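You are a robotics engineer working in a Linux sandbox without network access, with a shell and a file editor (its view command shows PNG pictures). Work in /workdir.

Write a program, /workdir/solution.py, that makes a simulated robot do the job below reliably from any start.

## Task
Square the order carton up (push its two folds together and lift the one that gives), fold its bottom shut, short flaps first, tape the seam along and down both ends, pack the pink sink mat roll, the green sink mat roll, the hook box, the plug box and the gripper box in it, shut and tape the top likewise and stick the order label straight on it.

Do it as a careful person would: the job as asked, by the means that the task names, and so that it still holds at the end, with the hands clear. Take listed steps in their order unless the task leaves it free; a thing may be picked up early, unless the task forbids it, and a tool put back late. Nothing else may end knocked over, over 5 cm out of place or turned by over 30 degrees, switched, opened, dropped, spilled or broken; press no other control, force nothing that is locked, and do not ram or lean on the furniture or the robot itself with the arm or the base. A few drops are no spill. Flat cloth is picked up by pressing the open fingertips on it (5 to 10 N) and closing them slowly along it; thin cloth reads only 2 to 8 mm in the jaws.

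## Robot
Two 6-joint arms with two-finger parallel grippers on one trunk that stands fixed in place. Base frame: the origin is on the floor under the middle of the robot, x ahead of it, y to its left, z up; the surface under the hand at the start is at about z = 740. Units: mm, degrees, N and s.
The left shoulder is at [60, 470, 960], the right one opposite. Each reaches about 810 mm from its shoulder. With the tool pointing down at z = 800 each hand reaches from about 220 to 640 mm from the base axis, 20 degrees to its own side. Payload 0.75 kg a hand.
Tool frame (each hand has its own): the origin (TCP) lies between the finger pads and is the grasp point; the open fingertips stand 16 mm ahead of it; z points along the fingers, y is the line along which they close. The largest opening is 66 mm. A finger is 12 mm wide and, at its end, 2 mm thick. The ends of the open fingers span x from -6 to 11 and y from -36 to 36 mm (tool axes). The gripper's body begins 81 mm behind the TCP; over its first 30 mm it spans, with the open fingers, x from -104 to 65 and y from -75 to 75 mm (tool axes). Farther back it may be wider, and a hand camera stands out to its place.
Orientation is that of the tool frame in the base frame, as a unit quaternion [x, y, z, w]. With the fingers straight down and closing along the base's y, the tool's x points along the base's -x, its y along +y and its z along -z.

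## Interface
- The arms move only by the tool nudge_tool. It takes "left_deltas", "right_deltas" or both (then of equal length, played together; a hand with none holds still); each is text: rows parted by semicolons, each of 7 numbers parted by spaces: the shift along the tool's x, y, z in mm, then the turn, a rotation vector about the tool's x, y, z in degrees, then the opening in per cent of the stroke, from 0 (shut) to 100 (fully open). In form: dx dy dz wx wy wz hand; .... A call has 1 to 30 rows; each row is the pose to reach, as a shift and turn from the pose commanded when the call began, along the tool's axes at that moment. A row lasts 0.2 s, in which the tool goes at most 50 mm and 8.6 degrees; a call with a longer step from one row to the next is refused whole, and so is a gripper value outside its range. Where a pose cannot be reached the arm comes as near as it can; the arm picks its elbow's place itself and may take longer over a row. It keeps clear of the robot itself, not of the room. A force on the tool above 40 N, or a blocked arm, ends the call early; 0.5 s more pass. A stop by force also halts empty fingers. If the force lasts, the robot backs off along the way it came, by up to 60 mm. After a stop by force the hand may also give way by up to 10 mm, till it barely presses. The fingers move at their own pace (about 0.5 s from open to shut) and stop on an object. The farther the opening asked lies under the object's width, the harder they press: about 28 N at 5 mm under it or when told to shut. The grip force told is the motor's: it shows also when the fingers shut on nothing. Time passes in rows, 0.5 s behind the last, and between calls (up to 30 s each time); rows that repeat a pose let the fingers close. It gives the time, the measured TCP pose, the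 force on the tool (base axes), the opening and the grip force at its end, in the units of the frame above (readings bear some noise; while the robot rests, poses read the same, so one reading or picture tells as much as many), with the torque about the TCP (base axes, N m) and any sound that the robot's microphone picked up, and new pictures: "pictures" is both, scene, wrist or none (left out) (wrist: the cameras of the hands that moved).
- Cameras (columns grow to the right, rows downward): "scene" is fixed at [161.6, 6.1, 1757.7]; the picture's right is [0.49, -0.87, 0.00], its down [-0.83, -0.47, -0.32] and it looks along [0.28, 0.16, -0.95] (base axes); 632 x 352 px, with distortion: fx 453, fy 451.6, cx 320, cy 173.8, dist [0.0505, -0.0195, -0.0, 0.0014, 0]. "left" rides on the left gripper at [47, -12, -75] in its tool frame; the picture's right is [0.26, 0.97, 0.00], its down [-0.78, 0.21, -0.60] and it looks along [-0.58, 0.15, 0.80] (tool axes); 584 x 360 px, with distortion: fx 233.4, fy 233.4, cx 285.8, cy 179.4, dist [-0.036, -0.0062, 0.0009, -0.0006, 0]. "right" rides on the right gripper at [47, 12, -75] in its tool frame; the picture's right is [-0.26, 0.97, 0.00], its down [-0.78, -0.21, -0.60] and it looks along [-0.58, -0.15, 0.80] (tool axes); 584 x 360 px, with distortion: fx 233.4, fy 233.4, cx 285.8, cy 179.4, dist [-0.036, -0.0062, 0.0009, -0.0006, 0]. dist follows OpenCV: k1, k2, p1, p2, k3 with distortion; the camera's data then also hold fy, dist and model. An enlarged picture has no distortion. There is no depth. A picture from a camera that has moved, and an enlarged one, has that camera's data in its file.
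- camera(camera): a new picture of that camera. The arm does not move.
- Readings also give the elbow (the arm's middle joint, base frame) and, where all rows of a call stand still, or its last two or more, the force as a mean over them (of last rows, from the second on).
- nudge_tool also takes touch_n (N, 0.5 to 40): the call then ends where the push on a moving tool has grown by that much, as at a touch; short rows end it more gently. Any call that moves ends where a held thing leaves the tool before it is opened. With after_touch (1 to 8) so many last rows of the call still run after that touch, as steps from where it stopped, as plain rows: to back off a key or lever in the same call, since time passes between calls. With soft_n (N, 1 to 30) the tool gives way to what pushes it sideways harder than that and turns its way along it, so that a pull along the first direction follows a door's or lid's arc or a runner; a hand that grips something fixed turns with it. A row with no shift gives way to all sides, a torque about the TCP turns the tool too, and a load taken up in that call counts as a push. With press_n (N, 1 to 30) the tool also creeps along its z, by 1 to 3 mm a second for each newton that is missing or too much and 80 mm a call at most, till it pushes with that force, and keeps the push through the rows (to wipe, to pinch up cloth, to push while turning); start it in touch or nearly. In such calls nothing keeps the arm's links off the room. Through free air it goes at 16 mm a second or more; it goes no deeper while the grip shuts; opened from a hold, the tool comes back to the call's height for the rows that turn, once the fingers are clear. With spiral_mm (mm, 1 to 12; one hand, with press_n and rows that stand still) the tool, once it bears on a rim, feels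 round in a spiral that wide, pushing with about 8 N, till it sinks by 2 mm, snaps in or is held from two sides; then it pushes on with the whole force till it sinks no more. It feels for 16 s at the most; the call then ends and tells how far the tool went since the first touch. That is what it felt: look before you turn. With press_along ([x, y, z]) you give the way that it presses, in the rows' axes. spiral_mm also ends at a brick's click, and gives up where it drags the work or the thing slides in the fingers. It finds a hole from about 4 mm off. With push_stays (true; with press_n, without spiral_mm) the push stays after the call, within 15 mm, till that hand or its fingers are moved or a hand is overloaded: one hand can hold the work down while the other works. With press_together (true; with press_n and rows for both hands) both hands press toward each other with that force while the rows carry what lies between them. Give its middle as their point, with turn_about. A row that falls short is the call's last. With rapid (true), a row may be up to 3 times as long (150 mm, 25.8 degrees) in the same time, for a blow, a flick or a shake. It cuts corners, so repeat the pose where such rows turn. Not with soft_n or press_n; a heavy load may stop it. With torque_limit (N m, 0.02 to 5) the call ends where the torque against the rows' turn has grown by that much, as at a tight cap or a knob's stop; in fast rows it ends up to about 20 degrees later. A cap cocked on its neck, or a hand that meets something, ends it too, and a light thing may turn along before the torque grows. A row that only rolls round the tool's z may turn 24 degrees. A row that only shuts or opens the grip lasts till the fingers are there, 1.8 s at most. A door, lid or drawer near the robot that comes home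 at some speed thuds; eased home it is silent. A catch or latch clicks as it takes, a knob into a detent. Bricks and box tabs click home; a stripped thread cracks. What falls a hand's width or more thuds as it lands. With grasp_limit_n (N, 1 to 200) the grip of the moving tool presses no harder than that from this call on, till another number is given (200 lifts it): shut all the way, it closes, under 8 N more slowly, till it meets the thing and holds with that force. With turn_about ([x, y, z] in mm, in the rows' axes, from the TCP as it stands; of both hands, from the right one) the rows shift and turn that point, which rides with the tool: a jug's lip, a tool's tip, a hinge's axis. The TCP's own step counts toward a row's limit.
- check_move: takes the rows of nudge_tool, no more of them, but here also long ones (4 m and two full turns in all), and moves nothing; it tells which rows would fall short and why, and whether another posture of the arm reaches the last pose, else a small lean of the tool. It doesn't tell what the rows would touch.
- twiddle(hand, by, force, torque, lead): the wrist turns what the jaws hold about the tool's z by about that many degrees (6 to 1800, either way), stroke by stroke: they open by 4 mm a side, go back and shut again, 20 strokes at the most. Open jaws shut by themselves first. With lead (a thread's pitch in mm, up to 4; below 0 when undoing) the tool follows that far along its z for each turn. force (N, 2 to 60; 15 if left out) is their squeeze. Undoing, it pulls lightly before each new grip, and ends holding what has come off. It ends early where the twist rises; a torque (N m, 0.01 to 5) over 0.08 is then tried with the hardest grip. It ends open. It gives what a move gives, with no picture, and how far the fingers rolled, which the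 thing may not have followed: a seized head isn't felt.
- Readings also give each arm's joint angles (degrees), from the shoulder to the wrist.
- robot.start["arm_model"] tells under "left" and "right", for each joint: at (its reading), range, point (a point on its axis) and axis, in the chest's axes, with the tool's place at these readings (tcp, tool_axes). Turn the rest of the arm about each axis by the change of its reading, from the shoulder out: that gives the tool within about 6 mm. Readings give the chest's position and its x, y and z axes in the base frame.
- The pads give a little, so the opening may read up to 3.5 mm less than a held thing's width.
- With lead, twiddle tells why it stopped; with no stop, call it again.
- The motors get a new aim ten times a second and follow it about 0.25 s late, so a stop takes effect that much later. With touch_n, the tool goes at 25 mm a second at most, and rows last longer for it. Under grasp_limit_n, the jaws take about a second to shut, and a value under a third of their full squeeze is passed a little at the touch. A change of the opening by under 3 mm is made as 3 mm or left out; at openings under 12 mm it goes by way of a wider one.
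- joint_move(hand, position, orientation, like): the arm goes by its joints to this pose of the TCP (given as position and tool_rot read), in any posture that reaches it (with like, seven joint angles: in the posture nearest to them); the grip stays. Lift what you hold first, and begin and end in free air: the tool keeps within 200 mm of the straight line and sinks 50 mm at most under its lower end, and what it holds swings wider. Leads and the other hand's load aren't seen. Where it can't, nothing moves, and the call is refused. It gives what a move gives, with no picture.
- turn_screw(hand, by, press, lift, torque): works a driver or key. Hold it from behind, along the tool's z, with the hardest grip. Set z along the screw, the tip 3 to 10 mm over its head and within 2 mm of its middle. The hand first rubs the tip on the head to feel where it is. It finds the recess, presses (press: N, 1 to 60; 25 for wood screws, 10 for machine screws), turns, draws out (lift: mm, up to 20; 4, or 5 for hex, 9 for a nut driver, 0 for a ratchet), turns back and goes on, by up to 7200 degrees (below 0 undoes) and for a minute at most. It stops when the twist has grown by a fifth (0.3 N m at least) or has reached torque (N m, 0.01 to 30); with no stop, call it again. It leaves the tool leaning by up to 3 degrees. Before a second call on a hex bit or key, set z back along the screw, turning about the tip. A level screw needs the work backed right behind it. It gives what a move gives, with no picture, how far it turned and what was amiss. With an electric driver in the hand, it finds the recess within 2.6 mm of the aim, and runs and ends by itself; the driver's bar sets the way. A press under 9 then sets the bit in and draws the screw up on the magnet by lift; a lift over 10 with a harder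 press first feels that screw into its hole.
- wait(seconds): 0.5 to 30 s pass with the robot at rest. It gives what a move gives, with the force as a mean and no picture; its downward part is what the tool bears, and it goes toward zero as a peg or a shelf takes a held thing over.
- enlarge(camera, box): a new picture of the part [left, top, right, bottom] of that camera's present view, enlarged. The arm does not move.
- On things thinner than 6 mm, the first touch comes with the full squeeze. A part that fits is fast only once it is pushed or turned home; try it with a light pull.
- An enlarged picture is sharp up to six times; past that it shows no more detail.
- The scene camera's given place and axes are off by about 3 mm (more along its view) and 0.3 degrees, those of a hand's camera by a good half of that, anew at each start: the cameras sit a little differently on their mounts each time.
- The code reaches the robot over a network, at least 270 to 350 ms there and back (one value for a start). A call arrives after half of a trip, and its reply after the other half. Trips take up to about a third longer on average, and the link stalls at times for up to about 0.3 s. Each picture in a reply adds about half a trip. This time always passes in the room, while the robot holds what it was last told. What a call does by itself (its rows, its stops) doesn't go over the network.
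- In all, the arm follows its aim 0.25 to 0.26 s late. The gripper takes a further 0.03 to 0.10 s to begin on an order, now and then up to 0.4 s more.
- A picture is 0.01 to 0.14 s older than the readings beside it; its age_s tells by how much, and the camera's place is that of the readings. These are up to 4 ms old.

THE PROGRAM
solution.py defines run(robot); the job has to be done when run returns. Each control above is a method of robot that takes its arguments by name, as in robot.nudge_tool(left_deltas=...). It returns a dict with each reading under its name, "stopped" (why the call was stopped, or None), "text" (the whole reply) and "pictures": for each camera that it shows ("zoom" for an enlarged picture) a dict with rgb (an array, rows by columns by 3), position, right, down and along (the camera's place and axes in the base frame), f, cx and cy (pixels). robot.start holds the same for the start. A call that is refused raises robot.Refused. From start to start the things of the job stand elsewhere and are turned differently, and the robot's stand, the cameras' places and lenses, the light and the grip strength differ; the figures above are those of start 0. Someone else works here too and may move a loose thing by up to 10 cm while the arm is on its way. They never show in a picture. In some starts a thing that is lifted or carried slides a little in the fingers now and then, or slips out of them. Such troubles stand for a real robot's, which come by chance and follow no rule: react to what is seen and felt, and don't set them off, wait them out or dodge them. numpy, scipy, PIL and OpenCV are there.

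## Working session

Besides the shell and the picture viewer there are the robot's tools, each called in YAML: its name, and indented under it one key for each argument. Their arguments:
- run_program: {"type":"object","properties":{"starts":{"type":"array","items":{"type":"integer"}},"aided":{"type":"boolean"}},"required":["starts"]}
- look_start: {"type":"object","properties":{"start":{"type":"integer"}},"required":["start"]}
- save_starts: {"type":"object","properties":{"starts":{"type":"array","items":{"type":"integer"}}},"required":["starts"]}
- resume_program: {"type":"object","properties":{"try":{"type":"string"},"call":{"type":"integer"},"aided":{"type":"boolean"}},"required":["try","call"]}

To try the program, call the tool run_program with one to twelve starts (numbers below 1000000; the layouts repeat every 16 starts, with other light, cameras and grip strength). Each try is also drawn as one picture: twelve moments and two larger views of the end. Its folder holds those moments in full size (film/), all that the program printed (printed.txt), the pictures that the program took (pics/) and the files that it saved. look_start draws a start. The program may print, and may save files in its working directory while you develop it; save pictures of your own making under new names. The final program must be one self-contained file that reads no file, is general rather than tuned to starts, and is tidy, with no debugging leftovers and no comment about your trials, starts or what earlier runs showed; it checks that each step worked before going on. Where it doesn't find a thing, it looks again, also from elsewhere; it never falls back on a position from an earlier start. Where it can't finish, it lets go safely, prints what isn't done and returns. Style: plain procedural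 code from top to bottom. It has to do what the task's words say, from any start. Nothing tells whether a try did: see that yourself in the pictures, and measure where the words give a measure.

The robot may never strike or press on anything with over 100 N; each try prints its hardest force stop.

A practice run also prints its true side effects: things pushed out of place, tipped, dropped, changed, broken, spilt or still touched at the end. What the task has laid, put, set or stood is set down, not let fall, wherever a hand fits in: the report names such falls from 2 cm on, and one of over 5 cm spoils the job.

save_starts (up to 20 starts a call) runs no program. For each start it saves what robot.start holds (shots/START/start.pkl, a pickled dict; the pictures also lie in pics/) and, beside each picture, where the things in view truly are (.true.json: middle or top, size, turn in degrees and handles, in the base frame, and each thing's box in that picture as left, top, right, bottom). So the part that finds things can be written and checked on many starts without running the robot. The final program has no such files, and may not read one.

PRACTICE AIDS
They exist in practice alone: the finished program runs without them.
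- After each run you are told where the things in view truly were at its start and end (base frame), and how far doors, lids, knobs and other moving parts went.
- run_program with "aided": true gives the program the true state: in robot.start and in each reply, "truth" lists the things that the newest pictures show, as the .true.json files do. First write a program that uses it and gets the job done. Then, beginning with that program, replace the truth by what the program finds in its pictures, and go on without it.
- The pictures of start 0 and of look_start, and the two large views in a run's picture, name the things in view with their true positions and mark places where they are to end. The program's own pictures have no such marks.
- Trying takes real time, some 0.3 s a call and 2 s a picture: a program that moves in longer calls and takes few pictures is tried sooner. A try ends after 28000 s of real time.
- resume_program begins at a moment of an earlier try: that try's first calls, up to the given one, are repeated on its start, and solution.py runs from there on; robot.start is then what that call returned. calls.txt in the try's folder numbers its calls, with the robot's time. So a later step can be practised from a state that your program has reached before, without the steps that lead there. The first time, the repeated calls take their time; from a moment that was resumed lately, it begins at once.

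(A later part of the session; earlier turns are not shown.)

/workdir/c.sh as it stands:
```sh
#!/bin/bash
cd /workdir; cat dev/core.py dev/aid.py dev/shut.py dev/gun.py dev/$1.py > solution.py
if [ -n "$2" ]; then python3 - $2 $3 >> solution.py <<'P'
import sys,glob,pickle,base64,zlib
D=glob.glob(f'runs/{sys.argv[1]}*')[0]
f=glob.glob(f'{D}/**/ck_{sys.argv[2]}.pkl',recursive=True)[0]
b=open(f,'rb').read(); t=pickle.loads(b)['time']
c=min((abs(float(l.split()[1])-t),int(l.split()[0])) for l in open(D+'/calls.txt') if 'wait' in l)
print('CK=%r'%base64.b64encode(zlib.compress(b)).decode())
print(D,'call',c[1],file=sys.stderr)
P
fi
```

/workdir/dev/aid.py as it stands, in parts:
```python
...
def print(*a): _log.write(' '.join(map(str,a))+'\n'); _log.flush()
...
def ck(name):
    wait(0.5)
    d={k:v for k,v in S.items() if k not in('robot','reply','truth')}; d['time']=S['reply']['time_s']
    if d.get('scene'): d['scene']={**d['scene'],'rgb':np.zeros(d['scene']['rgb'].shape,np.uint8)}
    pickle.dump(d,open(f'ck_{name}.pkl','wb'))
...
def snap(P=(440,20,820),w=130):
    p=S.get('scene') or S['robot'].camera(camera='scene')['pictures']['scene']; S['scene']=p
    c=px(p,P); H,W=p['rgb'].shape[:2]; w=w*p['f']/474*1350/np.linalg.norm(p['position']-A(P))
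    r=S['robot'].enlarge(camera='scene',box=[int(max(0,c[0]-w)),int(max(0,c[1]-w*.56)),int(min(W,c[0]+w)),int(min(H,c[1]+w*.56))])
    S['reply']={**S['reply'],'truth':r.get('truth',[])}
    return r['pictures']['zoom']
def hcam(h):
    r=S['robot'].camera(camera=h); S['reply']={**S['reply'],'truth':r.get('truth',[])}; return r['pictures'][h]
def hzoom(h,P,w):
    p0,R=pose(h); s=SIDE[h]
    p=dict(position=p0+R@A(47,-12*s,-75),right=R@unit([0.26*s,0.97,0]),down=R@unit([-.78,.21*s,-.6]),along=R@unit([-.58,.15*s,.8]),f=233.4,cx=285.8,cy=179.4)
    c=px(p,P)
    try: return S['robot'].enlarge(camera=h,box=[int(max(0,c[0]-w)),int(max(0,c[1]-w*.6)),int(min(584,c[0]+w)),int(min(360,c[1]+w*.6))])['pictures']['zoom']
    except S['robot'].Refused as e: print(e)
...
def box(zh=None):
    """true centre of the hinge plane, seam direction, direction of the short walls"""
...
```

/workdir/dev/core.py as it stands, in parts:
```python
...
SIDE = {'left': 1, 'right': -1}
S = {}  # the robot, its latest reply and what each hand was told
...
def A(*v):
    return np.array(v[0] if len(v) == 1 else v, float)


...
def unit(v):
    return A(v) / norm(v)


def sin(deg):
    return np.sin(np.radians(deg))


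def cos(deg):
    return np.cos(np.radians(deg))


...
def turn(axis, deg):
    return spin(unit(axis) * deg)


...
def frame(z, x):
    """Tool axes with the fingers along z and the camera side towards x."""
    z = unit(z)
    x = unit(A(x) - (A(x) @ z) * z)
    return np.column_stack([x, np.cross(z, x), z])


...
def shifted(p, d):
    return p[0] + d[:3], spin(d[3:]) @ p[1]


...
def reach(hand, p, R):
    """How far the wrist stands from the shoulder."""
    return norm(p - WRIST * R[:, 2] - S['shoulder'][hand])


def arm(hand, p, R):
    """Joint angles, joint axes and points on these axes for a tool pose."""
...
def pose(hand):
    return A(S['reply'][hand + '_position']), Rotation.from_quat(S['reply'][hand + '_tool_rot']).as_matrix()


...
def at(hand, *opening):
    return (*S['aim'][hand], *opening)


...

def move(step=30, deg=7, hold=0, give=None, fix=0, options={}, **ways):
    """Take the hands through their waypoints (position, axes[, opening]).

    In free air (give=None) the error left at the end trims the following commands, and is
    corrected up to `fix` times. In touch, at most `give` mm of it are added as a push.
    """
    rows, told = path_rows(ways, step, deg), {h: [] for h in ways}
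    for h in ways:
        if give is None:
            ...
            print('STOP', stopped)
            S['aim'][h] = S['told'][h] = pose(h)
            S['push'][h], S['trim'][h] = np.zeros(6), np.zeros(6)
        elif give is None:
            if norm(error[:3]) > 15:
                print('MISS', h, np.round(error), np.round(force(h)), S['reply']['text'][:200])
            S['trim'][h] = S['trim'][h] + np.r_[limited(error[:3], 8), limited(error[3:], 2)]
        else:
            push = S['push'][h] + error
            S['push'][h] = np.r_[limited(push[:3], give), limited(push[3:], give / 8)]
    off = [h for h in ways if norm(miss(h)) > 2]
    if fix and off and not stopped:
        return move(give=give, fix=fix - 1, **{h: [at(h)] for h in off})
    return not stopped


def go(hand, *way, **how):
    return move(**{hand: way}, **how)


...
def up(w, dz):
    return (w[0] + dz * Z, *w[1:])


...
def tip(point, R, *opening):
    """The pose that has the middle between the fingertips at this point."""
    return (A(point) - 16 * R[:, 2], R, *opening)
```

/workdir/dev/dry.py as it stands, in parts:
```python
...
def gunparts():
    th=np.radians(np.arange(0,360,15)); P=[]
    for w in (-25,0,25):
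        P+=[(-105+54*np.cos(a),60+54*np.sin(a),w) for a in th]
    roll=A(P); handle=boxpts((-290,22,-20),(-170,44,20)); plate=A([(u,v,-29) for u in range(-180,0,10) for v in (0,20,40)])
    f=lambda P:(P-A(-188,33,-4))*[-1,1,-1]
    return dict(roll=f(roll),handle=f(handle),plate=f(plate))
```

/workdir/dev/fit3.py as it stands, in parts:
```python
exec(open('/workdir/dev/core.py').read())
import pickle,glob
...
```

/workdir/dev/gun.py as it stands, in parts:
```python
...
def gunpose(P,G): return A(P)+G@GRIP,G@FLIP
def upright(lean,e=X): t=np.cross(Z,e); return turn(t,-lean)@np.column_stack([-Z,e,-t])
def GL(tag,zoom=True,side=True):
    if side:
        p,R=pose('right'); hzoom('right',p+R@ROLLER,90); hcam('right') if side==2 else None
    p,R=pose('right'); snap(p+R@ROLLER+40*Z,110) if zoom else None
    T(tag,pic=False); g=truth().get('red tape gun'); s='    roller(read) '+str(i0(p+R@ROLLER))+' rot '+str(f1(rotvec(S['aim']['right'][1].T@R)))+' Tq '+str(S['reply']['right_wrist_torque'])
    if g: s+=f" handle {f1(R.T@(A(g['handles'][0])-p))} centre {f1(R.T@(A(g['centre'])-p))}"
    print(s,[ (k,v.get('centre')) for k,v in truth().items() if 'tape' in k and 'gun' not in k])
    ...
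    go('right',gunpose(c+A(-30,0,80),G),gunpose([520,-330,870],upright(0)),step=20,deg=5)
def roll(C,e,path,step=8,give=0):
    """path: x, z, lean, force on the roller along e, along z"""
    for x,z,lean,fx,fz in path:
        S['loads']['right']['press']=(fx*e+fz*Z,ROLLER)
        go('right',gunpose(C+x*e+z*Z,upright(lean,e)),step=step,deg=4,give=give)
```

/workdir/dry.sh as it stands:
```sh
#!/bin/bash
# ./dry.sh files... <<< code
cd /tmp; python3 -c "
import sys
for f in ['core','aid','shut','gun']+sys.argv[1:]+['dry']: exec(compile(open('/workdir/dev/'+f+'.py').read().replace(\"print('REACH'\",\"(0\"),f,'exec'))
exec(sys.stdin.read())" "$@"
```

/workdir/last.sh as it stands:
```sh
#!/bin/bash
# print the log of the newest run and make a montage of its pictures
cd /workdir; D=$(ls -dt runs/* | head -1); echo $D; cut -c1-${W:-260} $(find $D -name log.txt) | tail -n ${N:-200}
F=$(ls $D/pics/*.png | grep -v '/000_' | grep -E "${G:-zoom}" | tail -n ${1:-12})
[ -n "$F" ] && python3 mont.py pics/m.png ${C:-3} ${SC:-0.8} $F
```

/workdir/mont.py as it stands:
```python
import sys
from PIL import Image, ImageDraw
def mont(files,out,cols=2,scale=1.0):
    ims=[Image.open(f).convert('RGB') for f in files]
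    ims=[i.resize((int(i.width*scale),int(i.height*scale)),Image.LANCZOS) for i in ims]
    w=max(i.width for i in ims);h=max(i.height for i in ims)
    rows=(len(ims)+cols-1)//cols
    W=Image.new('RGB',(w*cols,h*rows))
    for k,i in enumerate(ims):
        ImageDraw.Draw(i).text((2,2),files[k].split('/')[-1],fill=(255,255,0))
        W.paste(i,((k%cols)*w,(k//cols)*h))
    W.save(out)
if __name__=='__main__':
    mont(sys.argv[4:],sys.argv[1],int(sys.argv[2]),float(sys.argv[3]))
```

resume_program:
  try: "040_start15"
  call: 171
  aided: true

```text
start 15: the program ran to its end; ended at 350 s after 29 calls; force stops 0; side effects: order carton front bottom is still touched; order gun is still touched; picture: runs/041_start15/film.png
truly, at the start (base frame, mm): sink mat roll middle [410.0, 310.0, 760.0], turned 0.0 degrees; order carton inside top [395.0, 120.0, 828.0], turned -90.0 degrees; sink mat roll middle [410.0, 385.0, 760.0], turned 0.0 degrees; hook box middle [345.0, -230.0, 757.0], turned 0.0 degrees; plug box middle [440.0, -230.0, 757.0], turned 0.0 degrees; gripper box middle [530.0, -230.0, 755.0], turned 0.0 degrees; order label middle [620.0, 330.0, 815.0], turned -90.0 degrees; order carton left bottom flap middle [350.0, 155.0, 749.0], turned to 0.0 degrees (shut 90.0, open 0.0); order carton back bottom flap middle [346.0, -50.0, 752.0], turned to 0.0 degrees (shut 90.0, open 0.0); order carton left wall middle [440.0, 155.0, 749.0], turned to 2.0 degrees (shut 90.0, open 0.0); order carton front bottom flap middle [346.0, 120.0, 742.0], turned to 0.0 degrees (shut 90.0, open 0.0); order carton back wall middle [440.0, -50.0, 752.0], turned to 178.0 degrees (shut 90.0, open 0.0); order carton left top flap middle [530.0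, 155.0, 749.0], turned to 0.0 degrees (shut 90.0, open 0.0); order carton back top flap middle [534.0, -50.0, 752.0], turned to 0.0 degrees (shut 90.0, open 0.0); order carton front top flap middle [534.0, 120.0, 742.0], turned to 0.0 degrees (shut 90.0, open 0.0); label feeder middle [646.0, 330.0, 777.0], turned -90.0 degrees
truly, at the end (base frame, mm): order carton middle [391.0, 41.0, 876.0], turned -178.0 degrees; sink mat roll middle [413.0, 302.0, 760.0], turned 0.0 degrees; order carton inside top [394.0, -45.0, 921.0], turned -178.0 degrees; sink mat roll middle [410.0, 385.0, 760.0], turned 0.0 degrees; hook box middle [345.0, -230.0, 757.0], turned 0.0 degrees; plug box middle [440.0, -230.0, 757.0], turned 0.0 degrees; gripper box middle [530.0, -230.0, 755.0], turned 0.0 degrees; order label middle [620.0, 330.0, 815.0], turned -90.0 degrees; order carton front bottom flap middle [392.0, 5.0, 949.0], turned to 58.1 degrees (shut 90.0, open 0.0); red tape gun middle [188.0, -35.0, 1047.0], turned -2.0 degrees; order carton right bottom flap middle [313.0, -49.0, 924.0], turned to 88.3 degrees (shut 90.0, open 0.0); order carton right wall middle [270.0, -50.0, 876.0], turned to 88.7 degrees (shut 90.0, open 0.0); order carton back bottom flap middle [392.0, -99.0, 955.0], turned to 50.1 degrees (shut 90.0, open 0.0); order carton left bottom flap middle [470.0, -42.0, 924.0], turned to 88.6 degrees (shut 90.0, open 0.0); order carton front top flap middle [390.0, 47.0, 782.0], turned to -7.8 degrees (shut 90.0, open 0.0); order carton right top flap middle [270.0, -50.0, 786.0], turned to 0.1 degrees (shut 90.0, open 0.0)
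truly, parts that move: order carton left bottom flap turns from 90 (shut) to 0 (open) degrees: 0 at the start, 0 to 90 on the way, 88.6 at the end; order carton back bottom flap turns from 90 (shut) to 0 (open) degrees: 0 at the start, 0 to 90.3 on the way, 50.1 at the end; order carton left wall turns from 90 (shut) to 0 (open) degrees: 2 at the start, 2 to 88.6 on the way, 88.5 at the end; order carton front bottom flap turns from 90 (shut) to 0 (open) degrees: 0 at the start, 0 to 90.3 on the way, 58.1 at the end; order carton back wall turns from 90 (shut) to 0 (open) degrees: 178 at the start, 91.3 to 178 on the way, 91.3 at the end; order carton left top flap turns from 90 (shut) to 0 (open) degrees: 0 at the start, 0 to 0 on the way, 0 at the end; order carton back top flap turns from 90 (shut) to 0 (open) degrees: 0 at the start, -3.2 to 0 on the way, -3.2 at the end; order carton front top flap turns from 90 (shut) to 0 (open) degrees: 0 at the start, -7.8 to 0 on the way, -7.8 at the end
```

```bash
cd /workdir && G='zoom|right' C=4 SC=0.75 ./last.sh 12
```

```text
runs/041_start15
mid t=315 |l p[402,-17,943] m[-3,1,0] u[-4,6,-27] F[1,-1,11] w66 |r p[542,-14,1116] m[-1,2,7] u[0,0,0] F[5,0,-8] w22 || BB=90 FB=90 LB=90 RB=90 sh=88 l[513,-21,876] r[269,-30,876] in[393,-25,921],-178
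    roller(read) [521, -17, 926] rot [0.5, 0.6, 1.4] Tq [0.03, -0.64, -0.04] handle [42.1, -0.8, -6.1] centre [-50.4, 19.8, -0.2] []
edge t=318 |l p[402,-17,943] m[-3,1,0] u[-4,6,-27] F[1,-2,11] w66 |r p[541,-15,1158] m[-2,1,11] u[0,0,0] F[-1,-1,-7] w22 || BB=90 FB=90 LB=90 RB=90 sh=88 l[513,-21,876] r[269,-30,876] in[393,-25,921],-178
    roller(read) [523, -16, 968] rot [0.1, 1.0, 0.5] Tq [0.11, 0.09, 0.08] handle [42.0, 0.9, -6.4] centre [-51.9, 19.0, 0.1] []
over t=319 |l p[402,-17,943] m[-3,1,0] u[-4,6,-27] F[1,-2,10] w66 |r p[522,-2,1141] m[-14,14,0] u[0,0,0] F[12,6,-2] w22 || BB=90 FB=90 LB=90 RB=90 sh=88 l[513,-21,876] r[269,-30,876] in[393,-25,921],-178
    roller(read) [477, -8, 955] rot [1.9, 0.3, 3.8] Tq [-0.09, -0.02, 0.06] handle [42.2, 0.2, -6.6] centre [-50.8, 18.8, 0.0] []
top t=323 |l p[402,-17,942] m[-3,1,0] u[-4,6,-27] F[2,-2,10] w66 |r p[493,-5,1131] m[-16,13,2] u[0,0,0] F[7,3,6] w22 || BB=90 FB=90 LB=90 RB=90 sh=88 l[513,-21,876] r[269,-30,876] in[393,-25,921],-178
    roller(read) [448, -10, 945] rot [2.2, 0.6, 3.5] Tq [-0.15, 0.35, 0.08] handle [42.6, 0.3, -6.0] centre [-50.7, 16.5, -1.9] []
lift1 t=326 |l p[401,-16,944] m[-4,2,-14] u[0,0,0] F[-3,4,2] w66 |r p[492,-5,1131] m[-17,13,2] u[0,0,0] F[6,3,5] w22 || BB=89 FB=90 LB=90 RB=90 sh=88 l[513,-22,876] r[269,-31,876] in[393,-26,921],-178
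lift2 t=329 |l p[396,11,984] m[1,-1,-4] u[0,0,0] F[4,-8,0] w66 |r p[491,-4,1130] m[-18,14,1] u[0,0,0] F[6,2,6] w22 || BB=51 FB=90 LB=90 RB=90 sh=88 l[513,-25,876] r[269,-33,876] in[393,-29,921],-178
hold t=334 |l p[336,49,952] m[-4,-4,13] u[0,0,0] F[-3,4,25] w66 |r p[490,-4,1129] m[-18,14,0] u[0,0,0] F[4,1,3] w22 || BB=51 FB=90 LB=90 RB=90 sh=88 r[270,-46,876] in[394,-42,921],-178
x20 t=338 |l p[336,48,952] m[-4,-5,13] u[0,0,0] F[-3,4,26] w66 |r p[413,-12,1132] m[-15,9,1] u[0,0,0] F[6,3,4] w22 || BB=51 FB=90 FT=-6 LB=90 RB=90 sh=88 r[270,-47,876] in[394,-43,921],-178
    roller(read) [383, -16, 943] rot [2.1, 0.8, 4.2] Tq [0.06, 0.17, 0.05] handle [43.4, -0.3, -3.9] centre [-49.9, 15.5, -4.2] []
x-50 t=342 |l p[336,48,952] m[-4,-5,12] u[0,0,0] F[-2,2,26] w66 |r p[292,-20,1134] m[-15,5,5] u[0,0,0] F[4,2,6] w22 || BB=51 FB=90 FT=-6 LB=90 RB=90 sh=88 r[270,-47,876] in[394,-43,921],-178
    roller(read) [311, -19, 944] rot [1.2, 1.5, 4.4] Tq [0.05, -0.2, 0.02] handle [43.3, -1.1, -4.9] centre [-49.6, 15.6, -6.1] []
x-120 t=348 |l p[336,48,952] m[-4,-5,13] u[0,0,0] F[-3,2,25] w66 |r p[147,-29,1078] m[-15,1,-20] u[0,0,0] F[4,5,-6] w22 || BB=50 FB=58 FT=-8 LB=89 RB=88 sh=89 r[270,-50,876] in[394,-45,921],-178
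    roller(read) [233, -34, 907] rot [2.5, -0.6, 8.4] Tq [0.01, 0.23, 0.07] handle [44.4, -0.5, -4.8] centre [-49.1, 14.6, -7.5] []
```

View /workdir/pics/m.png

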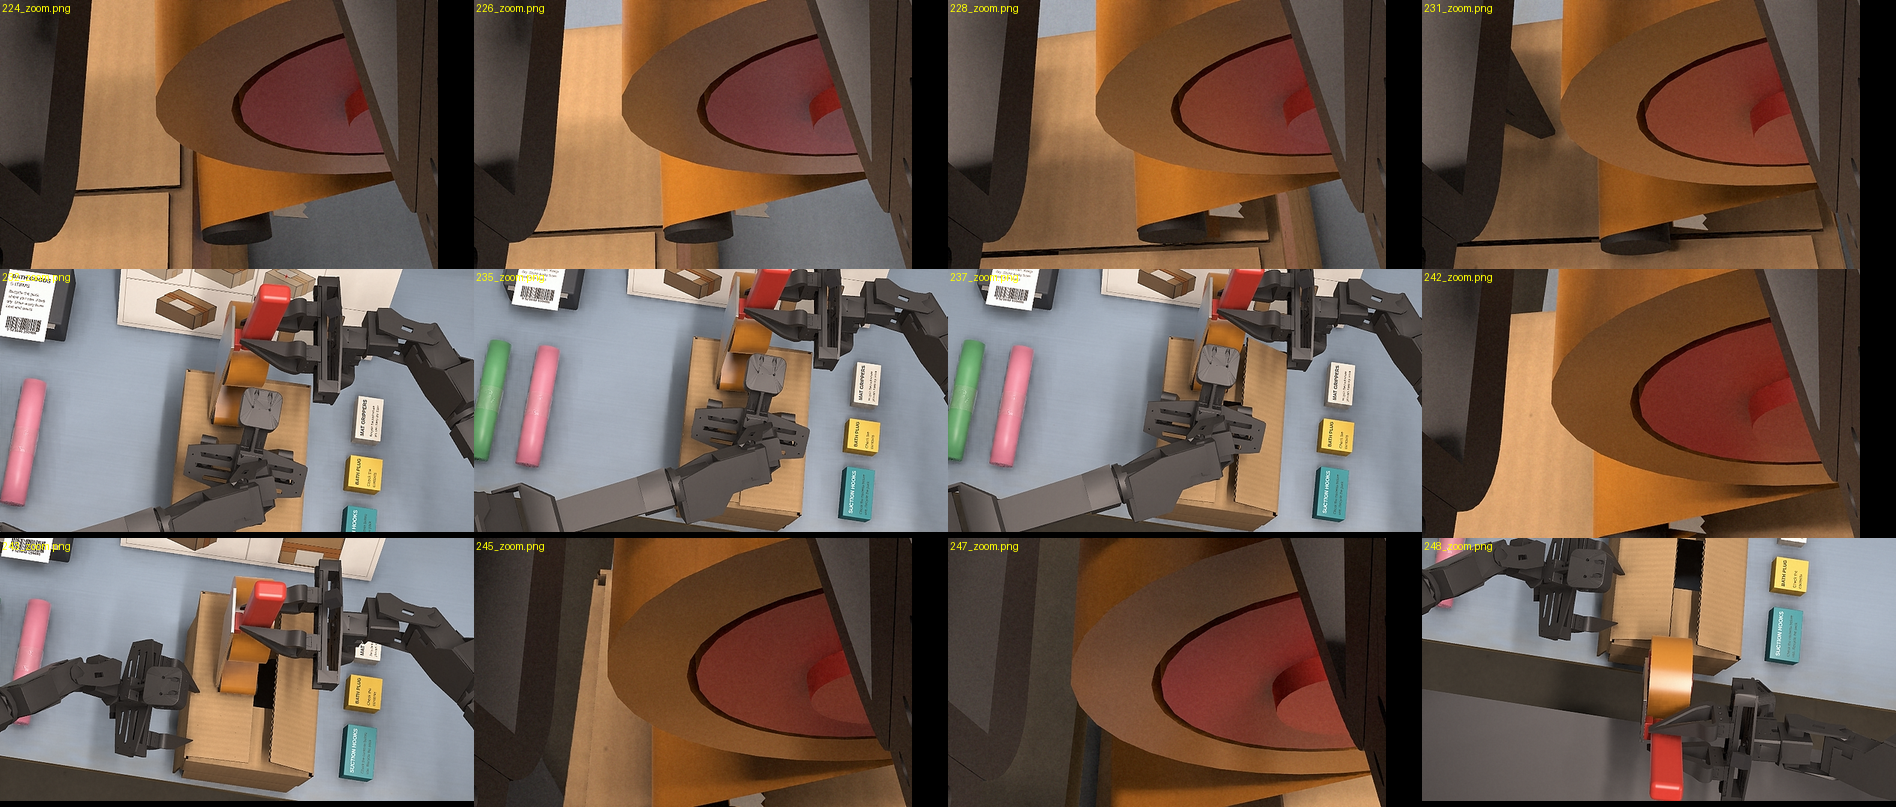

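```bash
cd /workdir && D=runs/041_start15/pics; python3 mont.py pics/m.png 3 1.1 $D/224_zoom.png $D/226_zoom.png $D/228_zoom.png $D/231_zoom.png $D/243_zoom.png $D/248_zoom.png; grep -i -E "sound|tape" runs/041_start15/calls.txt | head; tail -5 runs/041_start15/calls.txt
```

```text
196 342.8 s enlarge
197 347.6 s nudge_tool
198 347.9 s enlarge
199 348.4 s enlarge
200 349.9 s wait
```

View /workdir/pics/m.png

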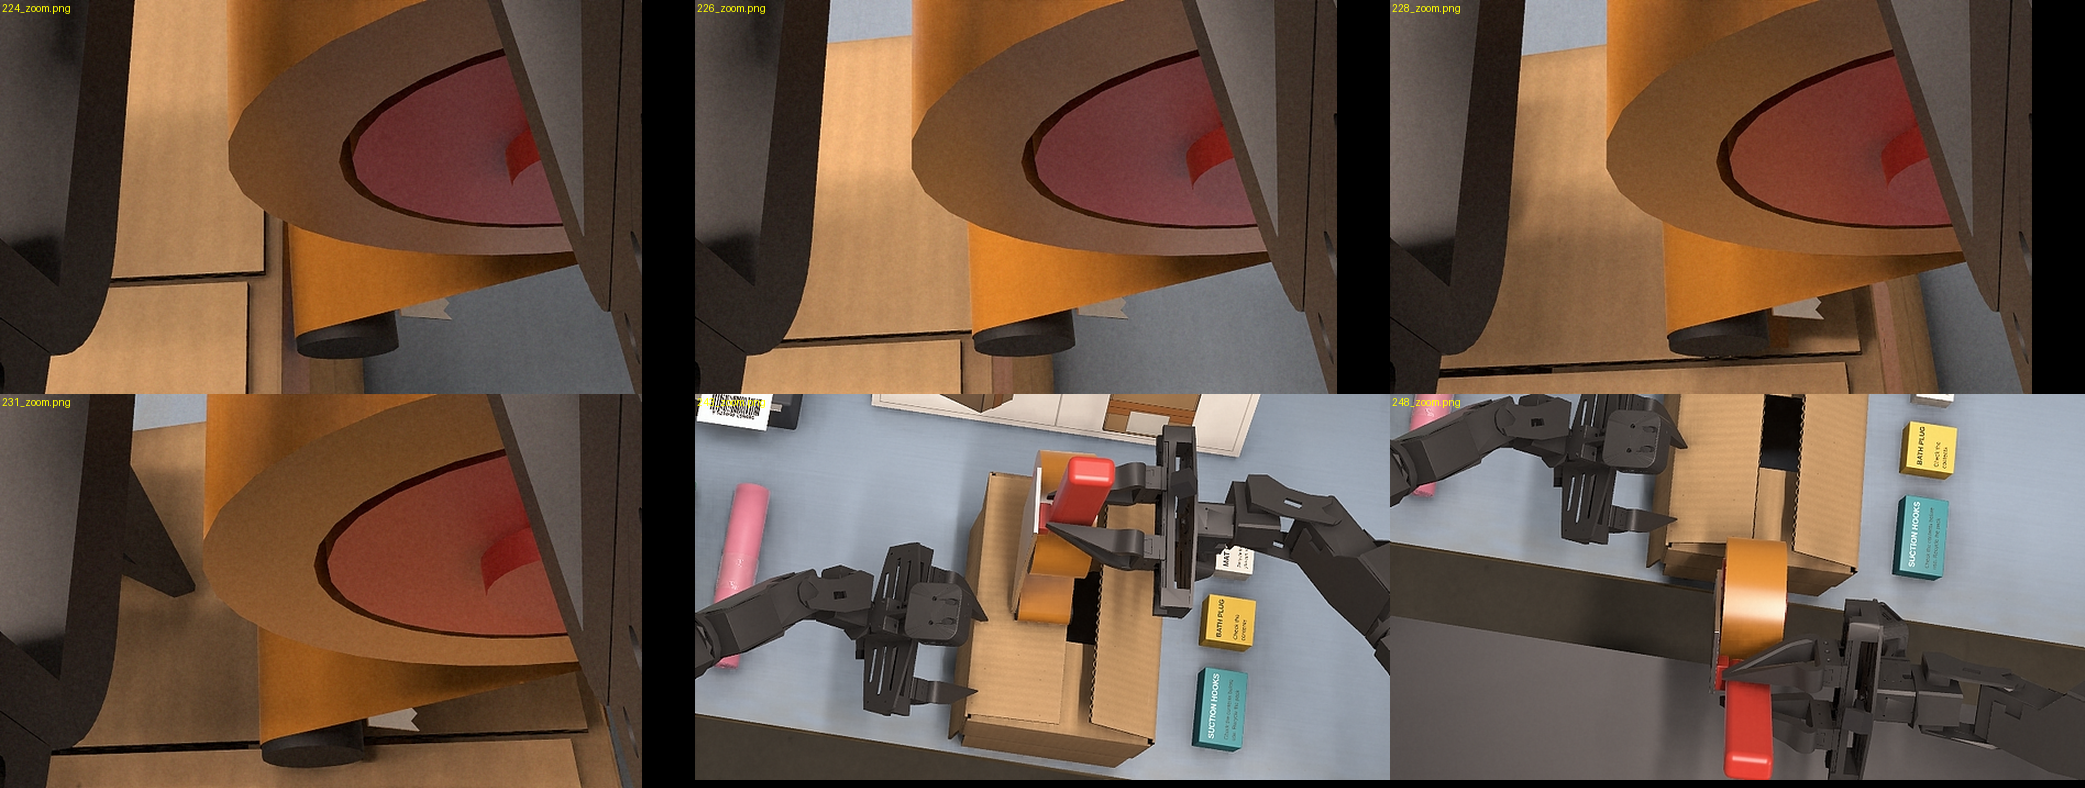

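View /workdir/runs/041_start15/film.png

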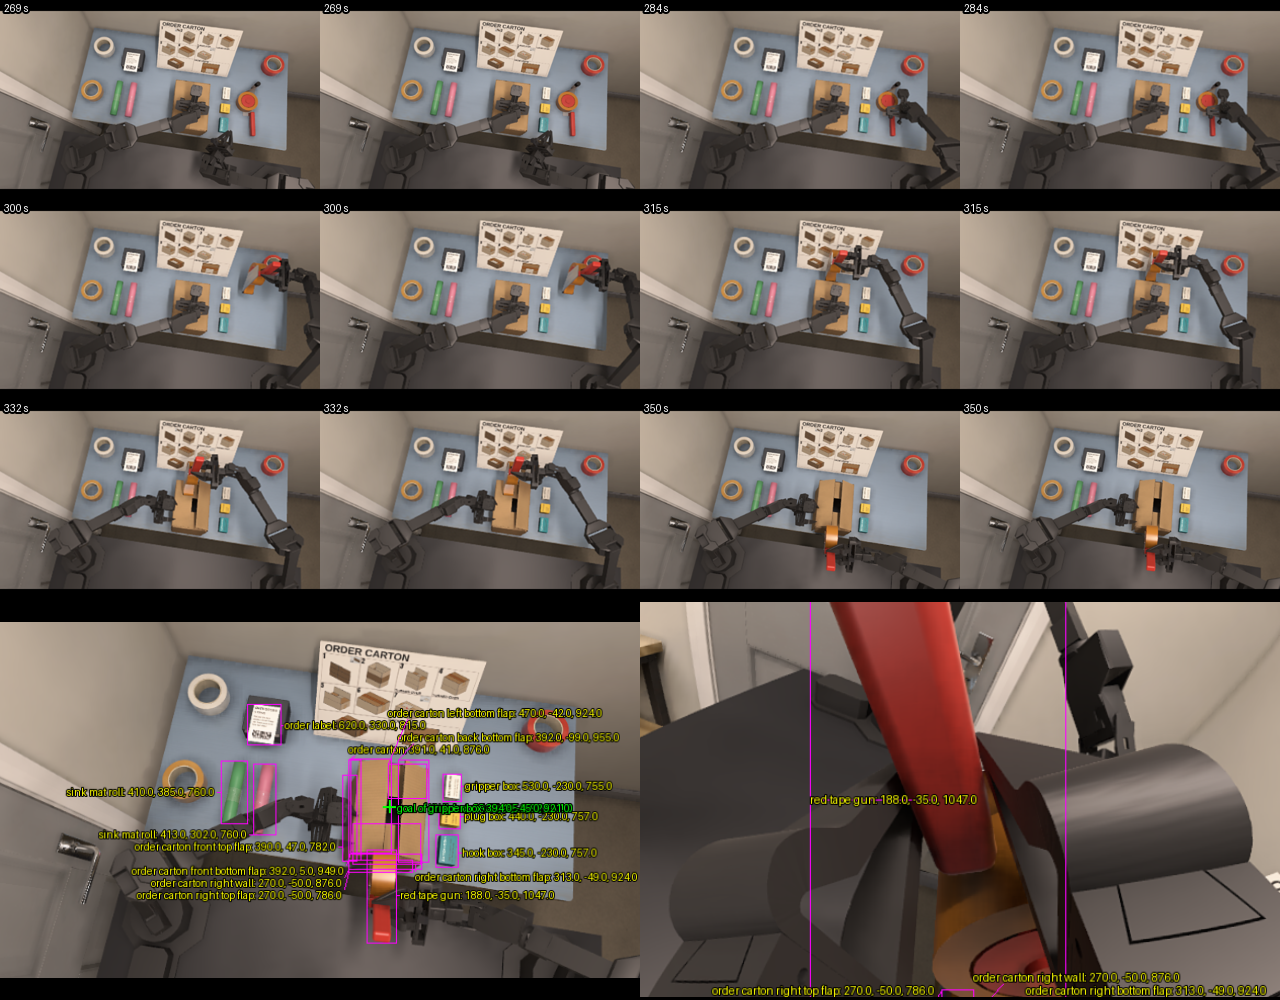

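```bash
cd /workdir && cat >> dev/aid.py <<'E'
def campose(h,eye,target,upv=Z):
    """tool pose that puts the hand camera at eye, looking at target, fingers hanging low in the picture"""
    s=SIDE[h]; Rc=np.column_stack([unit([0.26*s,0.97,0]),unit([-.78,.21*s,-.6]),unit([-.58,.15*s,.8])])
    a=unit(A(target)-A(eye)); r=unit(np.cross(a,upv)); W=np.column_stack([r,np.cross(a,r),a])
    R=Rotation.from_matrix(W@Rc.T).as_matrix(); return A(eye)-R@A(47,-12*s,-75),R
E
cat > dev/e25.py <<'E'
def run(robot):
    resume(robot); S['loads']['left']={}; S['loads']['right'].pop('press')
    go('left',shifted(at('left'),A(0,100,80,0,0,0)))
    go('right',shifted(at('right'),A(0,-100,100,0,0,0)),gunpose([400,-300,1000],upright(75)))
    snap((400,-300,1000),35); hzoom('right',pose('right')[0]+pose('right')[1]@ROLLER,45)
    w=campose('left',(590,200,900),(515,-40,890)); print(reach('left',*w),arm('left',*w)[0])
    go('left',up(w,60),w); hcam('left'); hzoom('left',(515,-40,890),60)
    w=campose('left',(440,-120,1060),(400,-300,1000)); print(reach('left',*w),arm('left',*w)[0])
    go('right',gunpose([400,0,1030],upright(45)))
    w=campose('left',(480,200,1030),(400,0,1030)); print(reach('left',*w),arm('left',*w)[0])
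    go('left',w); hzoom('left',(400,0,1030),50)
E
./dry.sh e25 <<'E'
C=A(391,-45,923)
S['robot']=None
dry(tip(C+A(-50,88,6),turn(X,-50)@frame(-Z,Y),100),(*gunpose(C+A(-150,0,0),upright(45)),0),C=C,lim=20,ang=[90,90,55,55])
HELD['right']=gunparts(); S['loads']['right']['press']=0
def resume(r): pass
run(None)
E
./c.sh e25 041 k
```

```text
run:3 l:391[64,53,95]
run:4 r:264[148,97,26] r.plate-leftF=10
611.9613341981532 [ -19.71494693  102.91928829    6.50846204 -123.41975221   99.10866519
  -57.60280147]
run:7 l:612[124,113,85]!! l.body-table=-6 l.d405-table=-4 l.d405-leaf=8
634.6555584699508 [ -50.56345414   85.46735901    6.28501026 -114.33587552   55.13172126
  -59.05242847]
run:9 r:424[108,90,24]
493.53988883709815 [ -24.56960031   59.98761569   70.91676851 -120.70881483  111.34642637
  -39.12150573]
run:11 l:591[122,111,51] l.body-table=15 l.d405-table=18runs/041_start15 call 200
```

```bash
cd /workdir && cat > dev/e25.py <<'E'
def run(robot):
    resume(robot); S['loads']['left']={}; S['loads']['right'].pop('press')
    go('left',shifted(at('left'),A(0,100,80,0,0,0)))
    go('right',shifted(at('right'),A(0,-100,100,0,0,0)),gunpose([420,-300,1000],upright(75)))
    snap((420,-300,1000),35); hzoom('right',pose('right')[0]+pose('right')[1]@ROLLER,45)
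    w=campose('left',(585,150,960),(515,-40,890),-Z)
    go('left',up(w,40),w); hcam('left'); hzoom('left',(515,-40,890),60)
    w=campose('left',(470,190,1060),(400,0,1030),-Z)
    go('left',w)
    go('right',gunpose([420,-200,1030],upright(45)),gunpose([400,0,1030],upright(45)))
    hzoom('left',(400,0,1030),50); snap((400,-45,900),70)
E
./dry.sh e25 <<'E'
C=A(391,-45,923)
S['robot']=None
dry(tip(C+A(-50,88,6),turn(X,-50)@frame(-Z,Y),100),(*gunpose(C+A(-150,0,0),upright(45)),0),C=C,lim=20,ang=[90,90,55,55])
HELD['right']=gunparts(); S['loads']['right']['press']=0
def resume(r): pass
run(None)
E
./c.sh e25 041 k
```

```text
run:3 l:391[64,53,95]
run:4 r:264[148,96,26] r.plate-leftF=10
run:7 l:632[53,96,94]!!
run:9 l:606[45,94,102]!!
run:10 r:424[106,92,29]runs/041_start15 call 200
```

```bash
cd /workdir && sed -i "s/(585,150,960),(515,-40,890)/(570,190,930),(515,-40,890)/; s/up(w,40),w/up(w,15),w/; s/(470,190,1060),(400,0,1030)/(450,200,1010),(400,0,1020)/" dev/e25.py && ./dry.sh e25 <<'E'
C=A(391,-45,923)
S['robot']=None
dry(tip(C+A(-50,88,6),turn(X,-50)@frame(-Z,Y),100),(*gunpose(C+A(-150,0,0),upright(45)),0),C=C,lim=20,ang=[90,90,55,55])
HELD['right']=gunparts(); S['loads']['right']['press']=0
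def resume(r): pass
run(None)
E
./c.sh e25 041 k
```

```text
run:3 l:391[64,53,95]
run:4 r:264[148,96,26] r.plate-leftF=10
run:7 l:580[56,78,103]
run:9 l:560[60,74,115]
run:10 r:424[106,92,29]runs/041_start15 call 200
```

resume_program:
  try: "041_start15"
  call: 200
  aided: true

```text
start 15: the program ran to its end; ended at 367 s after 11 calls; force stops 0; side effects: order gun is still touched; picture: runs/042_start15/film.png
truly, at the start (base frame, mm): sink mat roll middle [410.0, 310.0, 760.0], turned 0.0 degrees; order carton inside top [395.0, 120.0, 828.0], turned -90.0 degrees; sink mat roll middle [410.0, 385.0, 760.0], turned 0.0 degrees; hook box middle [345.0, -230.0, 757.0], turned 0.0 degrees; plug box middle [440.0, -230.0, 757.0], turned 0.0 degrees; gripper box middle [530.0, -230.0, 755.0], turned 0.0 degrees; order label middle [620.0, 330.0, 815.0], turned -90.0 degrees; order carton left bottom flap middle [350.0, 155.0, 749.0], turned to 0.0 degrees (shut 90.0, open 0.0); order carton back bottom flap middle [346.0, -50.0, 752.0], turned to 0.0 degrees (shut 90.0, open 0.0); order carton left wall middle [440.0, 155.0, 749.0], turned to 2.0 degrees (shut 90.0, open 0.0); order carton front bottom flap middle [346.0, 120.0, 742.0], turned to 0.0 degrees (shut 90.0, open 0.0); order carton back wall middle [440.0, -50.0, 752.0], turned to 178.0 degrees (shut 90.0, open 0.0); order carton left top flap middle [530.0, 155.0, 749.0], turned to 0.0 degrees (shut 90.0, open 0.0); order carton back top flap middle [534.0, -50.0, 752.0], turned to 0.0 degrees (shut 90.0, open 0.0); order carton front top flap middle [534.0, 120.0, 742.0], turned to 0.0 degrees (shut 90.0, open 0.0); label feeder middle [646.0, 330.0, 777.0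], turned -90.0 degrees
truly, at the end (base frame, mm): order carton middle [391.0, 43.0, 876.0], turned -178.0 degrees; sink mat roll middle [413.0, 302.0, 760.0], turned 0.0 degrees; sink mat roll middle [410.0, 385.0, 760.0], turned 0.0 degrees; hook box middle [345.0, -230.0, 757.0], turned 0.0 degrees; plug box middle [440.0, -230.0, 757.0], turned 0.0 degrees; gripper box middle [530.0, -230.0, 755.0], turned 0.0 degrees; order label middle [620.0, 330.0, 815.0], turned -90.0 degrees; red tape gun middle [337.0, -3.0, 1166.0], turned -2.0 degrees; order carton front bottom flap middle [392.0, 10.0, 955.0], turned to 49.8 degrees (shut 90.0, open 0.0); order carton left bottom flap middle [472.0, -40.0, 925.0], turned to 87.8 degrees (shut 90.0, open 0.0); order carton right bottom flap middle [315.0, -47.0, 925.0], turned to 87.8 degrees (shut 90.0, open 0.0); order carton back bottom flap middle [394.0, -98.0, 955.0], turned to 49.1 degrees (shut 90.0, open 0.0); order carton left wall middle [515.0, -39.0, 876.0], turned to 89.3 degrees (shut 90.0, open 0.0); order carton front top flap middle [391.0, 44.0, 783.0], turned to -1.3 degrees (shut 90.0, open 0.0); order carton right wall middle [271.0, -48.0, 876.0], turned to 89.3 degrees (shut 90.0, open 0.0); order carton back wall middle [396.0, -130.0, 876.0], turned to 90.7 degrees (shut 90.0, open 0.0)
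truly, parts that move: order carton left bottom flap turns from 90 (shut) to 0 (open) degrees: 0 at the start, 0 to 90 on the way, 87.8 at the end; order carton back bottom flap turns from 90 (shut) to 0 (open) degrees: 0 at the start, 0 to 90.3 on the way, 49.1 at the end; order carton left wall turns from 90 (shut) to 0 (open) degrees: 2 at the start, 2 to 89.3 on the way, 89.3 at the end; order carton front bottom flap turns from 90 (shut) to 0 (open) degrees: 0 at the start, 0 to 90.3 on the way, 49.8 at the end; order carton back wall turns from 90 (shut) to 0 (open) degrees: 178 at the start, 90.7 to 178 on the way, 90.7 at the end; order carton left top flap turns from 90 (shut) to 0 (open) degrees: 0 at the start, -0.2 to 0 on the way, -0.2 at the end; order carton back top flap turns from 90 (shut) to 0 (open) degrees: 0 at the start, 0 to 0 on the way, 0 at the end; order carton front top flap turns from 90 (shut) to 0 (open) degrees: 0 at the start, -1.3 to 0 on the way, -1.3 at the end
```

```bash
cd /workdir && G='zoom|left' C=3 SC=1.1 ./last.sh 6
```

```text
runs/042_start15
```

View /workdir/pics/m.png

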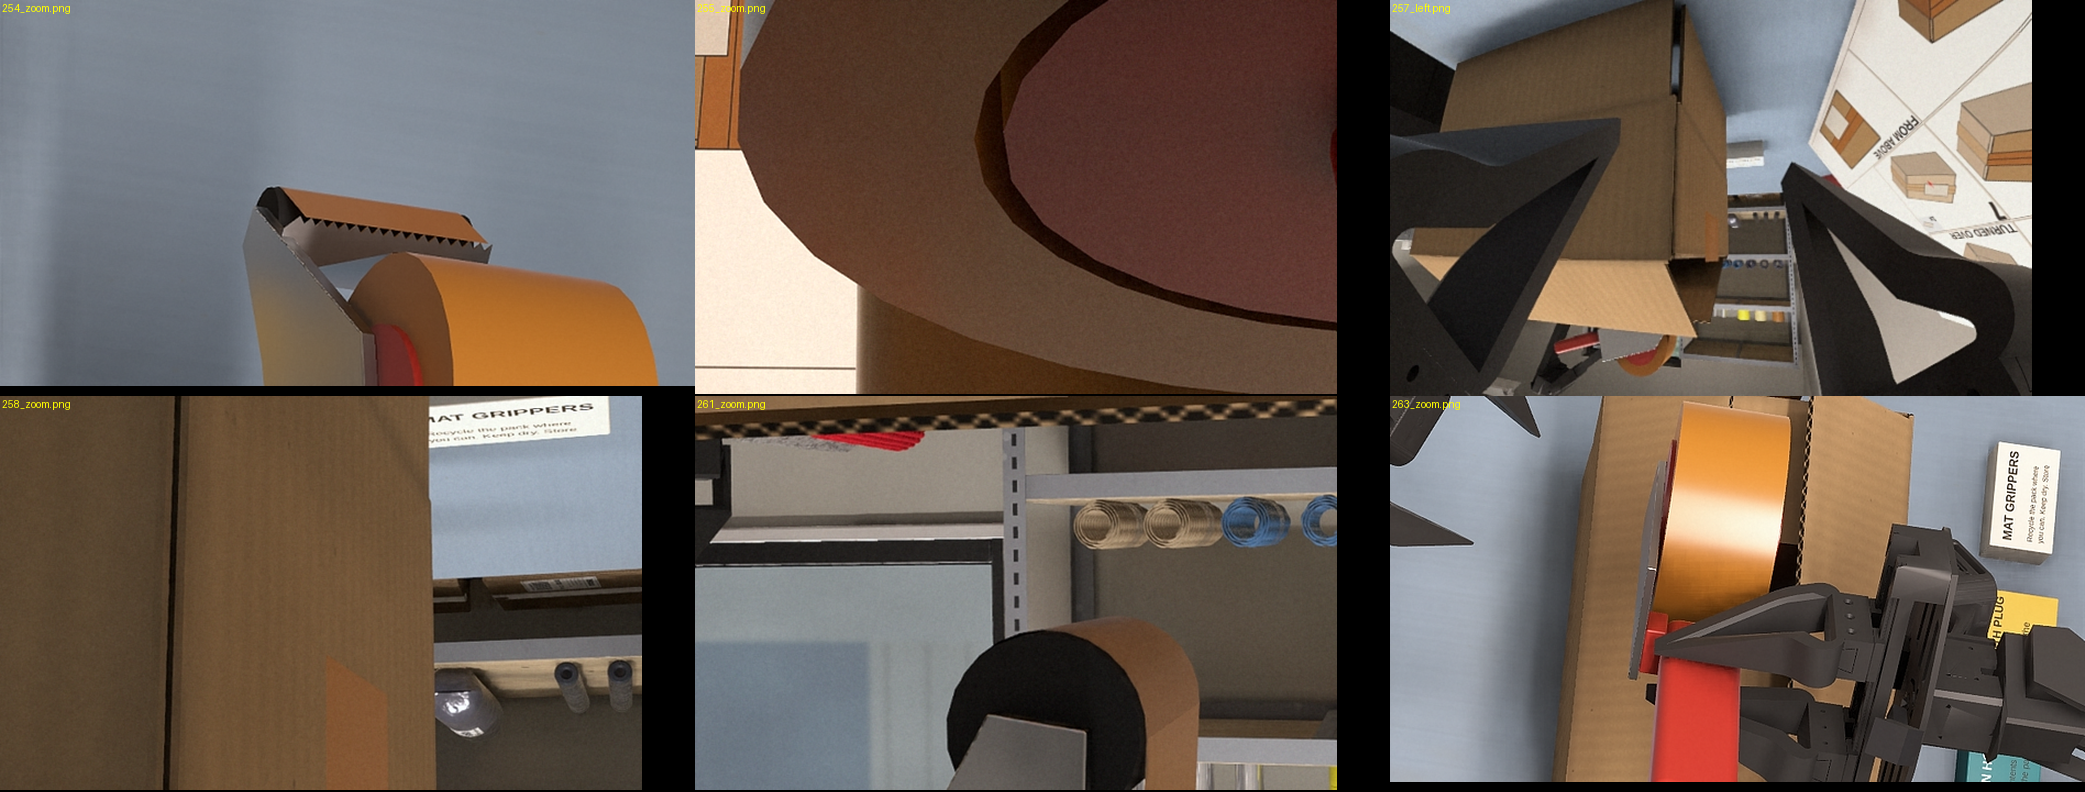

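```bash
cd /workdir
cat >> dev/aid.py <<'E'
_send=send
def send(rows,options):
    r=_send(rows,options)
    x=[l for l in S['reply']['text'].split('\n') if not l.startswith(('left_','right_','time_s','chest')) and l.strip()]
    x=[l for l in x if not l.startswith(('truth','done','ran all'))]
    if x: print('   >>',' | '.join(x)[:230])
    return r
E
python3 - <<'E'
s=open('/workdir/dev/core.py').read()
s=s.replace("def move(step=30, deg=7, hold=0, give=None, fix=0, options={}, **ways):","def move(step=30, deg=7, hold=0, give=None, fix=0, free=None, options={}, **ways):")
s=s.replace("""            push = S['push'][h] + error
""","""            if free is not None:
                error[:3] -= (error[:3] @ free) * free
            push = S['push'][h] + error
""")
s=s.replace("return move(give=give, fix=fix - 1,","return move(give=give, fix=fix - 1, free=free,")
open('/workdir/dev/core.py','w').write(s)
s=open('/workdir/dev/gun.py').read()
s=s[:s.index('def roll(')]+'''def roll(C,e,x,z,lean,press=0,n=90,step=6,give=25):
    N=cos(n)*e+sin(n)*Z
    S['loads']['right']['press']=(press*N,ROLLER)
    go('right',gunpose(C+x*e+z*Z,upright(lean,e)),step=step,deg=4,give=give,free=N if press else None)
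def RZ(tag):
    p,R=pose('right'); hzoom('right',p+R@(ROLLER+A(0,25,-25)),55); GL(tag,zoom=False,side=False)
'''
open('/workdir/dev/gun.py','w').write(s)
E
cat > dev/e26.py <<'E'
def run(robot):
    resume(robot)
    C,e,t=box(); C=C+6*Z-3*t
    roll(C,e,137,-45,5); roll(C,e,136,-45,5,3,0); RZ('press')
    for z in (-25,-5): roll(C,e,136,z,5,3,0); RZ(f'z{z}')
    ck('j')
    for x,z,p in ((136,14,0),(128,20,0),(116,18,0),(110,12,4),(100,12,8),(88,12,8),(76,12,8)):
        roll(C,e,x,z,5 if x>100 else 0,p); RZ(f'{x},{z}')
    ck('k')
E
./c.sh e26 040 i
```

```text
runs/040_start15 call 171
```

resume_program:
  try: "040_start15"
  call: 171
  aided: true

```text
start 15: the program ran to its end; ended at 334 s after 24 calls; force stops 0; side effects: order carton back bottom is still touched; order carton front bottom is still touched; order gun is still touched; picture: runs/043_start15/film.png
truly, at the start (base frame, mm): sink mat roll middle [410.0, 310.0, 760.0], turned 0.0 degrees; order carton inside top [395.0, 120.0, 828.0], turned -90.0 degrees; sink mat roll middle [410.0, 385.0, 760.0], turned 0.0 degrees; hook box middle [345.0, -230.0, 757.0], turned 0.0 degrees; plug box middle [440.0, -230.0, 757.0], turned 0.0 degrees; gripper box middle [530.0, -230.0, 755.0], turned 0.0 degrees; order label middle [620.0, 330.0, 815.0], turned -90.0 degrees; order carton left bottom flap middle [350.0, 155.0, 749.0], turned to 0.0 degrees (shut 90.0, open 0.0); order carton back bottom flap middle [346.0, -50.0, 752.0], turned to 0.0 degrees (shut 90.0, open 0.0); order carton left wall middle [440.0, 155.0, 749.0], turned to 2.0 degrees (shut 90.0, open 0.0); order carton front bottom flap middle [346.0, 120.0, 742.0], turned to 0.0 degrees (shut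 90.0, open 0.0); order carton back wall middle [440.0, -50.0, 752.0], turned to 178.0 degrees (shut 90.0, open 0.0); order carton left top flap middle [530.0, 155.0, 749.0], turned to 0.0 degrees (shut 90.0, open 0.0); order carton back top flap middle [534.0, -50.0, 752.0], turned to 0.0 degrees (shut 90.0, open 0.0); order carton front top flap middle [534.0, 120.0, 742.0], turned to 0.0 degrees (shut 90.0, open 0.0); label feeder middle [646.0, 330.0, 777.0], turned -90.0 degrees
truly, at the end (base frame, mm): order carton middle [390.0, 61.0, 876.0], turned -178.0 degrees; sink mat roll middle [413.0, 302.0, 760.0], turned 0.0 degrees; order carton inside top [393.0, -25.0, 921.0], turned -178.0 degrees; sink mat roll middle [410.0, 385.0, 760.0], turned 0.0 degrees; hook box middle [345.0, -230.0, 757.0], turned 0.0 degrees; plug box middle [440.0, -230.0, 757.0], turned 0.0 degrees; gripper box middle [530.0, -230.0, 755.0], turned 0.0 degrees; order label middle [620.0, 330.0, 815.0], turned -90.0 degrees; order carton front bottom flap middle [391.0, 18.0, 927.0], turned to 89.8 degrees (shut 90.0, open 0.0); order carton back bottom flap middle [390.0, -69.0, 927.0], turned to 90.3 degrees (shut 90.0, open 0.0); order carton left bottom flap middle [469.0, -22.0, 923.0], turned to 90.0 degrees (shut 90.0, open 0.0); red tape gun middle [517.0, -20.0, 1083.0], turned 90.0 degrees; order carton right bottom flap middle [312.0, -29.0, 923.0], turned to 90.0 degrees (shut 90.0, open 0.0); order carton back wall middle [392.0, -112.0, 876.0], turned to 91.5 degrees (shut 90.0, open 0.0); order carton left wall middle [513.0, -21.0, 876.0], turned to 88.5 degrees (shut 90.0, open 0.0); order carton right wall middle [269.0, -30.0, 876.0], turned to 88.5 degrees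 (shut 90.0, open 0.0)
truly, parts that move: order carton left bottom flap turns from 90 (shut) to 0 (open) degrees: 0 at the start, 0 to 90 on the way, 90 at the end; order carton back bottom flap turns from 90 (shut) to 0 (open) degrees: 0 at the start, 0 to 90.3 on the way, 90.3 at the end; order carton left wall turns from 90 (shut) to 0 (open) degrees: 2 at the start, 2 to 88.5 on the way, 88.5 at the end; order carton front bottom flap turns from 90 (shut) to 0 (open) degrees: 0 at the start, 0 to 89.8 on the way, 89.8 at the end; order carton back wall turns from 90 (shut) to 0 (open) degrees: 178 at the start, 91.5 to 178 on the way, 91.5 at the end; order carton left top flap turns from 90 (shut) to 0 (open) degrees: 0 at the start, 0 to 0 on the way, 0 at the end; order carton back top flap turns from 90 (shut) to 0 (open) degrees: 0 at the start, 0 to 0 on the way, 0 at the end; order carton front top flap turns from 90 (shut) to 0 (open) degrees: 0 at the start, 0 to 0 on the way, 0 at the end
```

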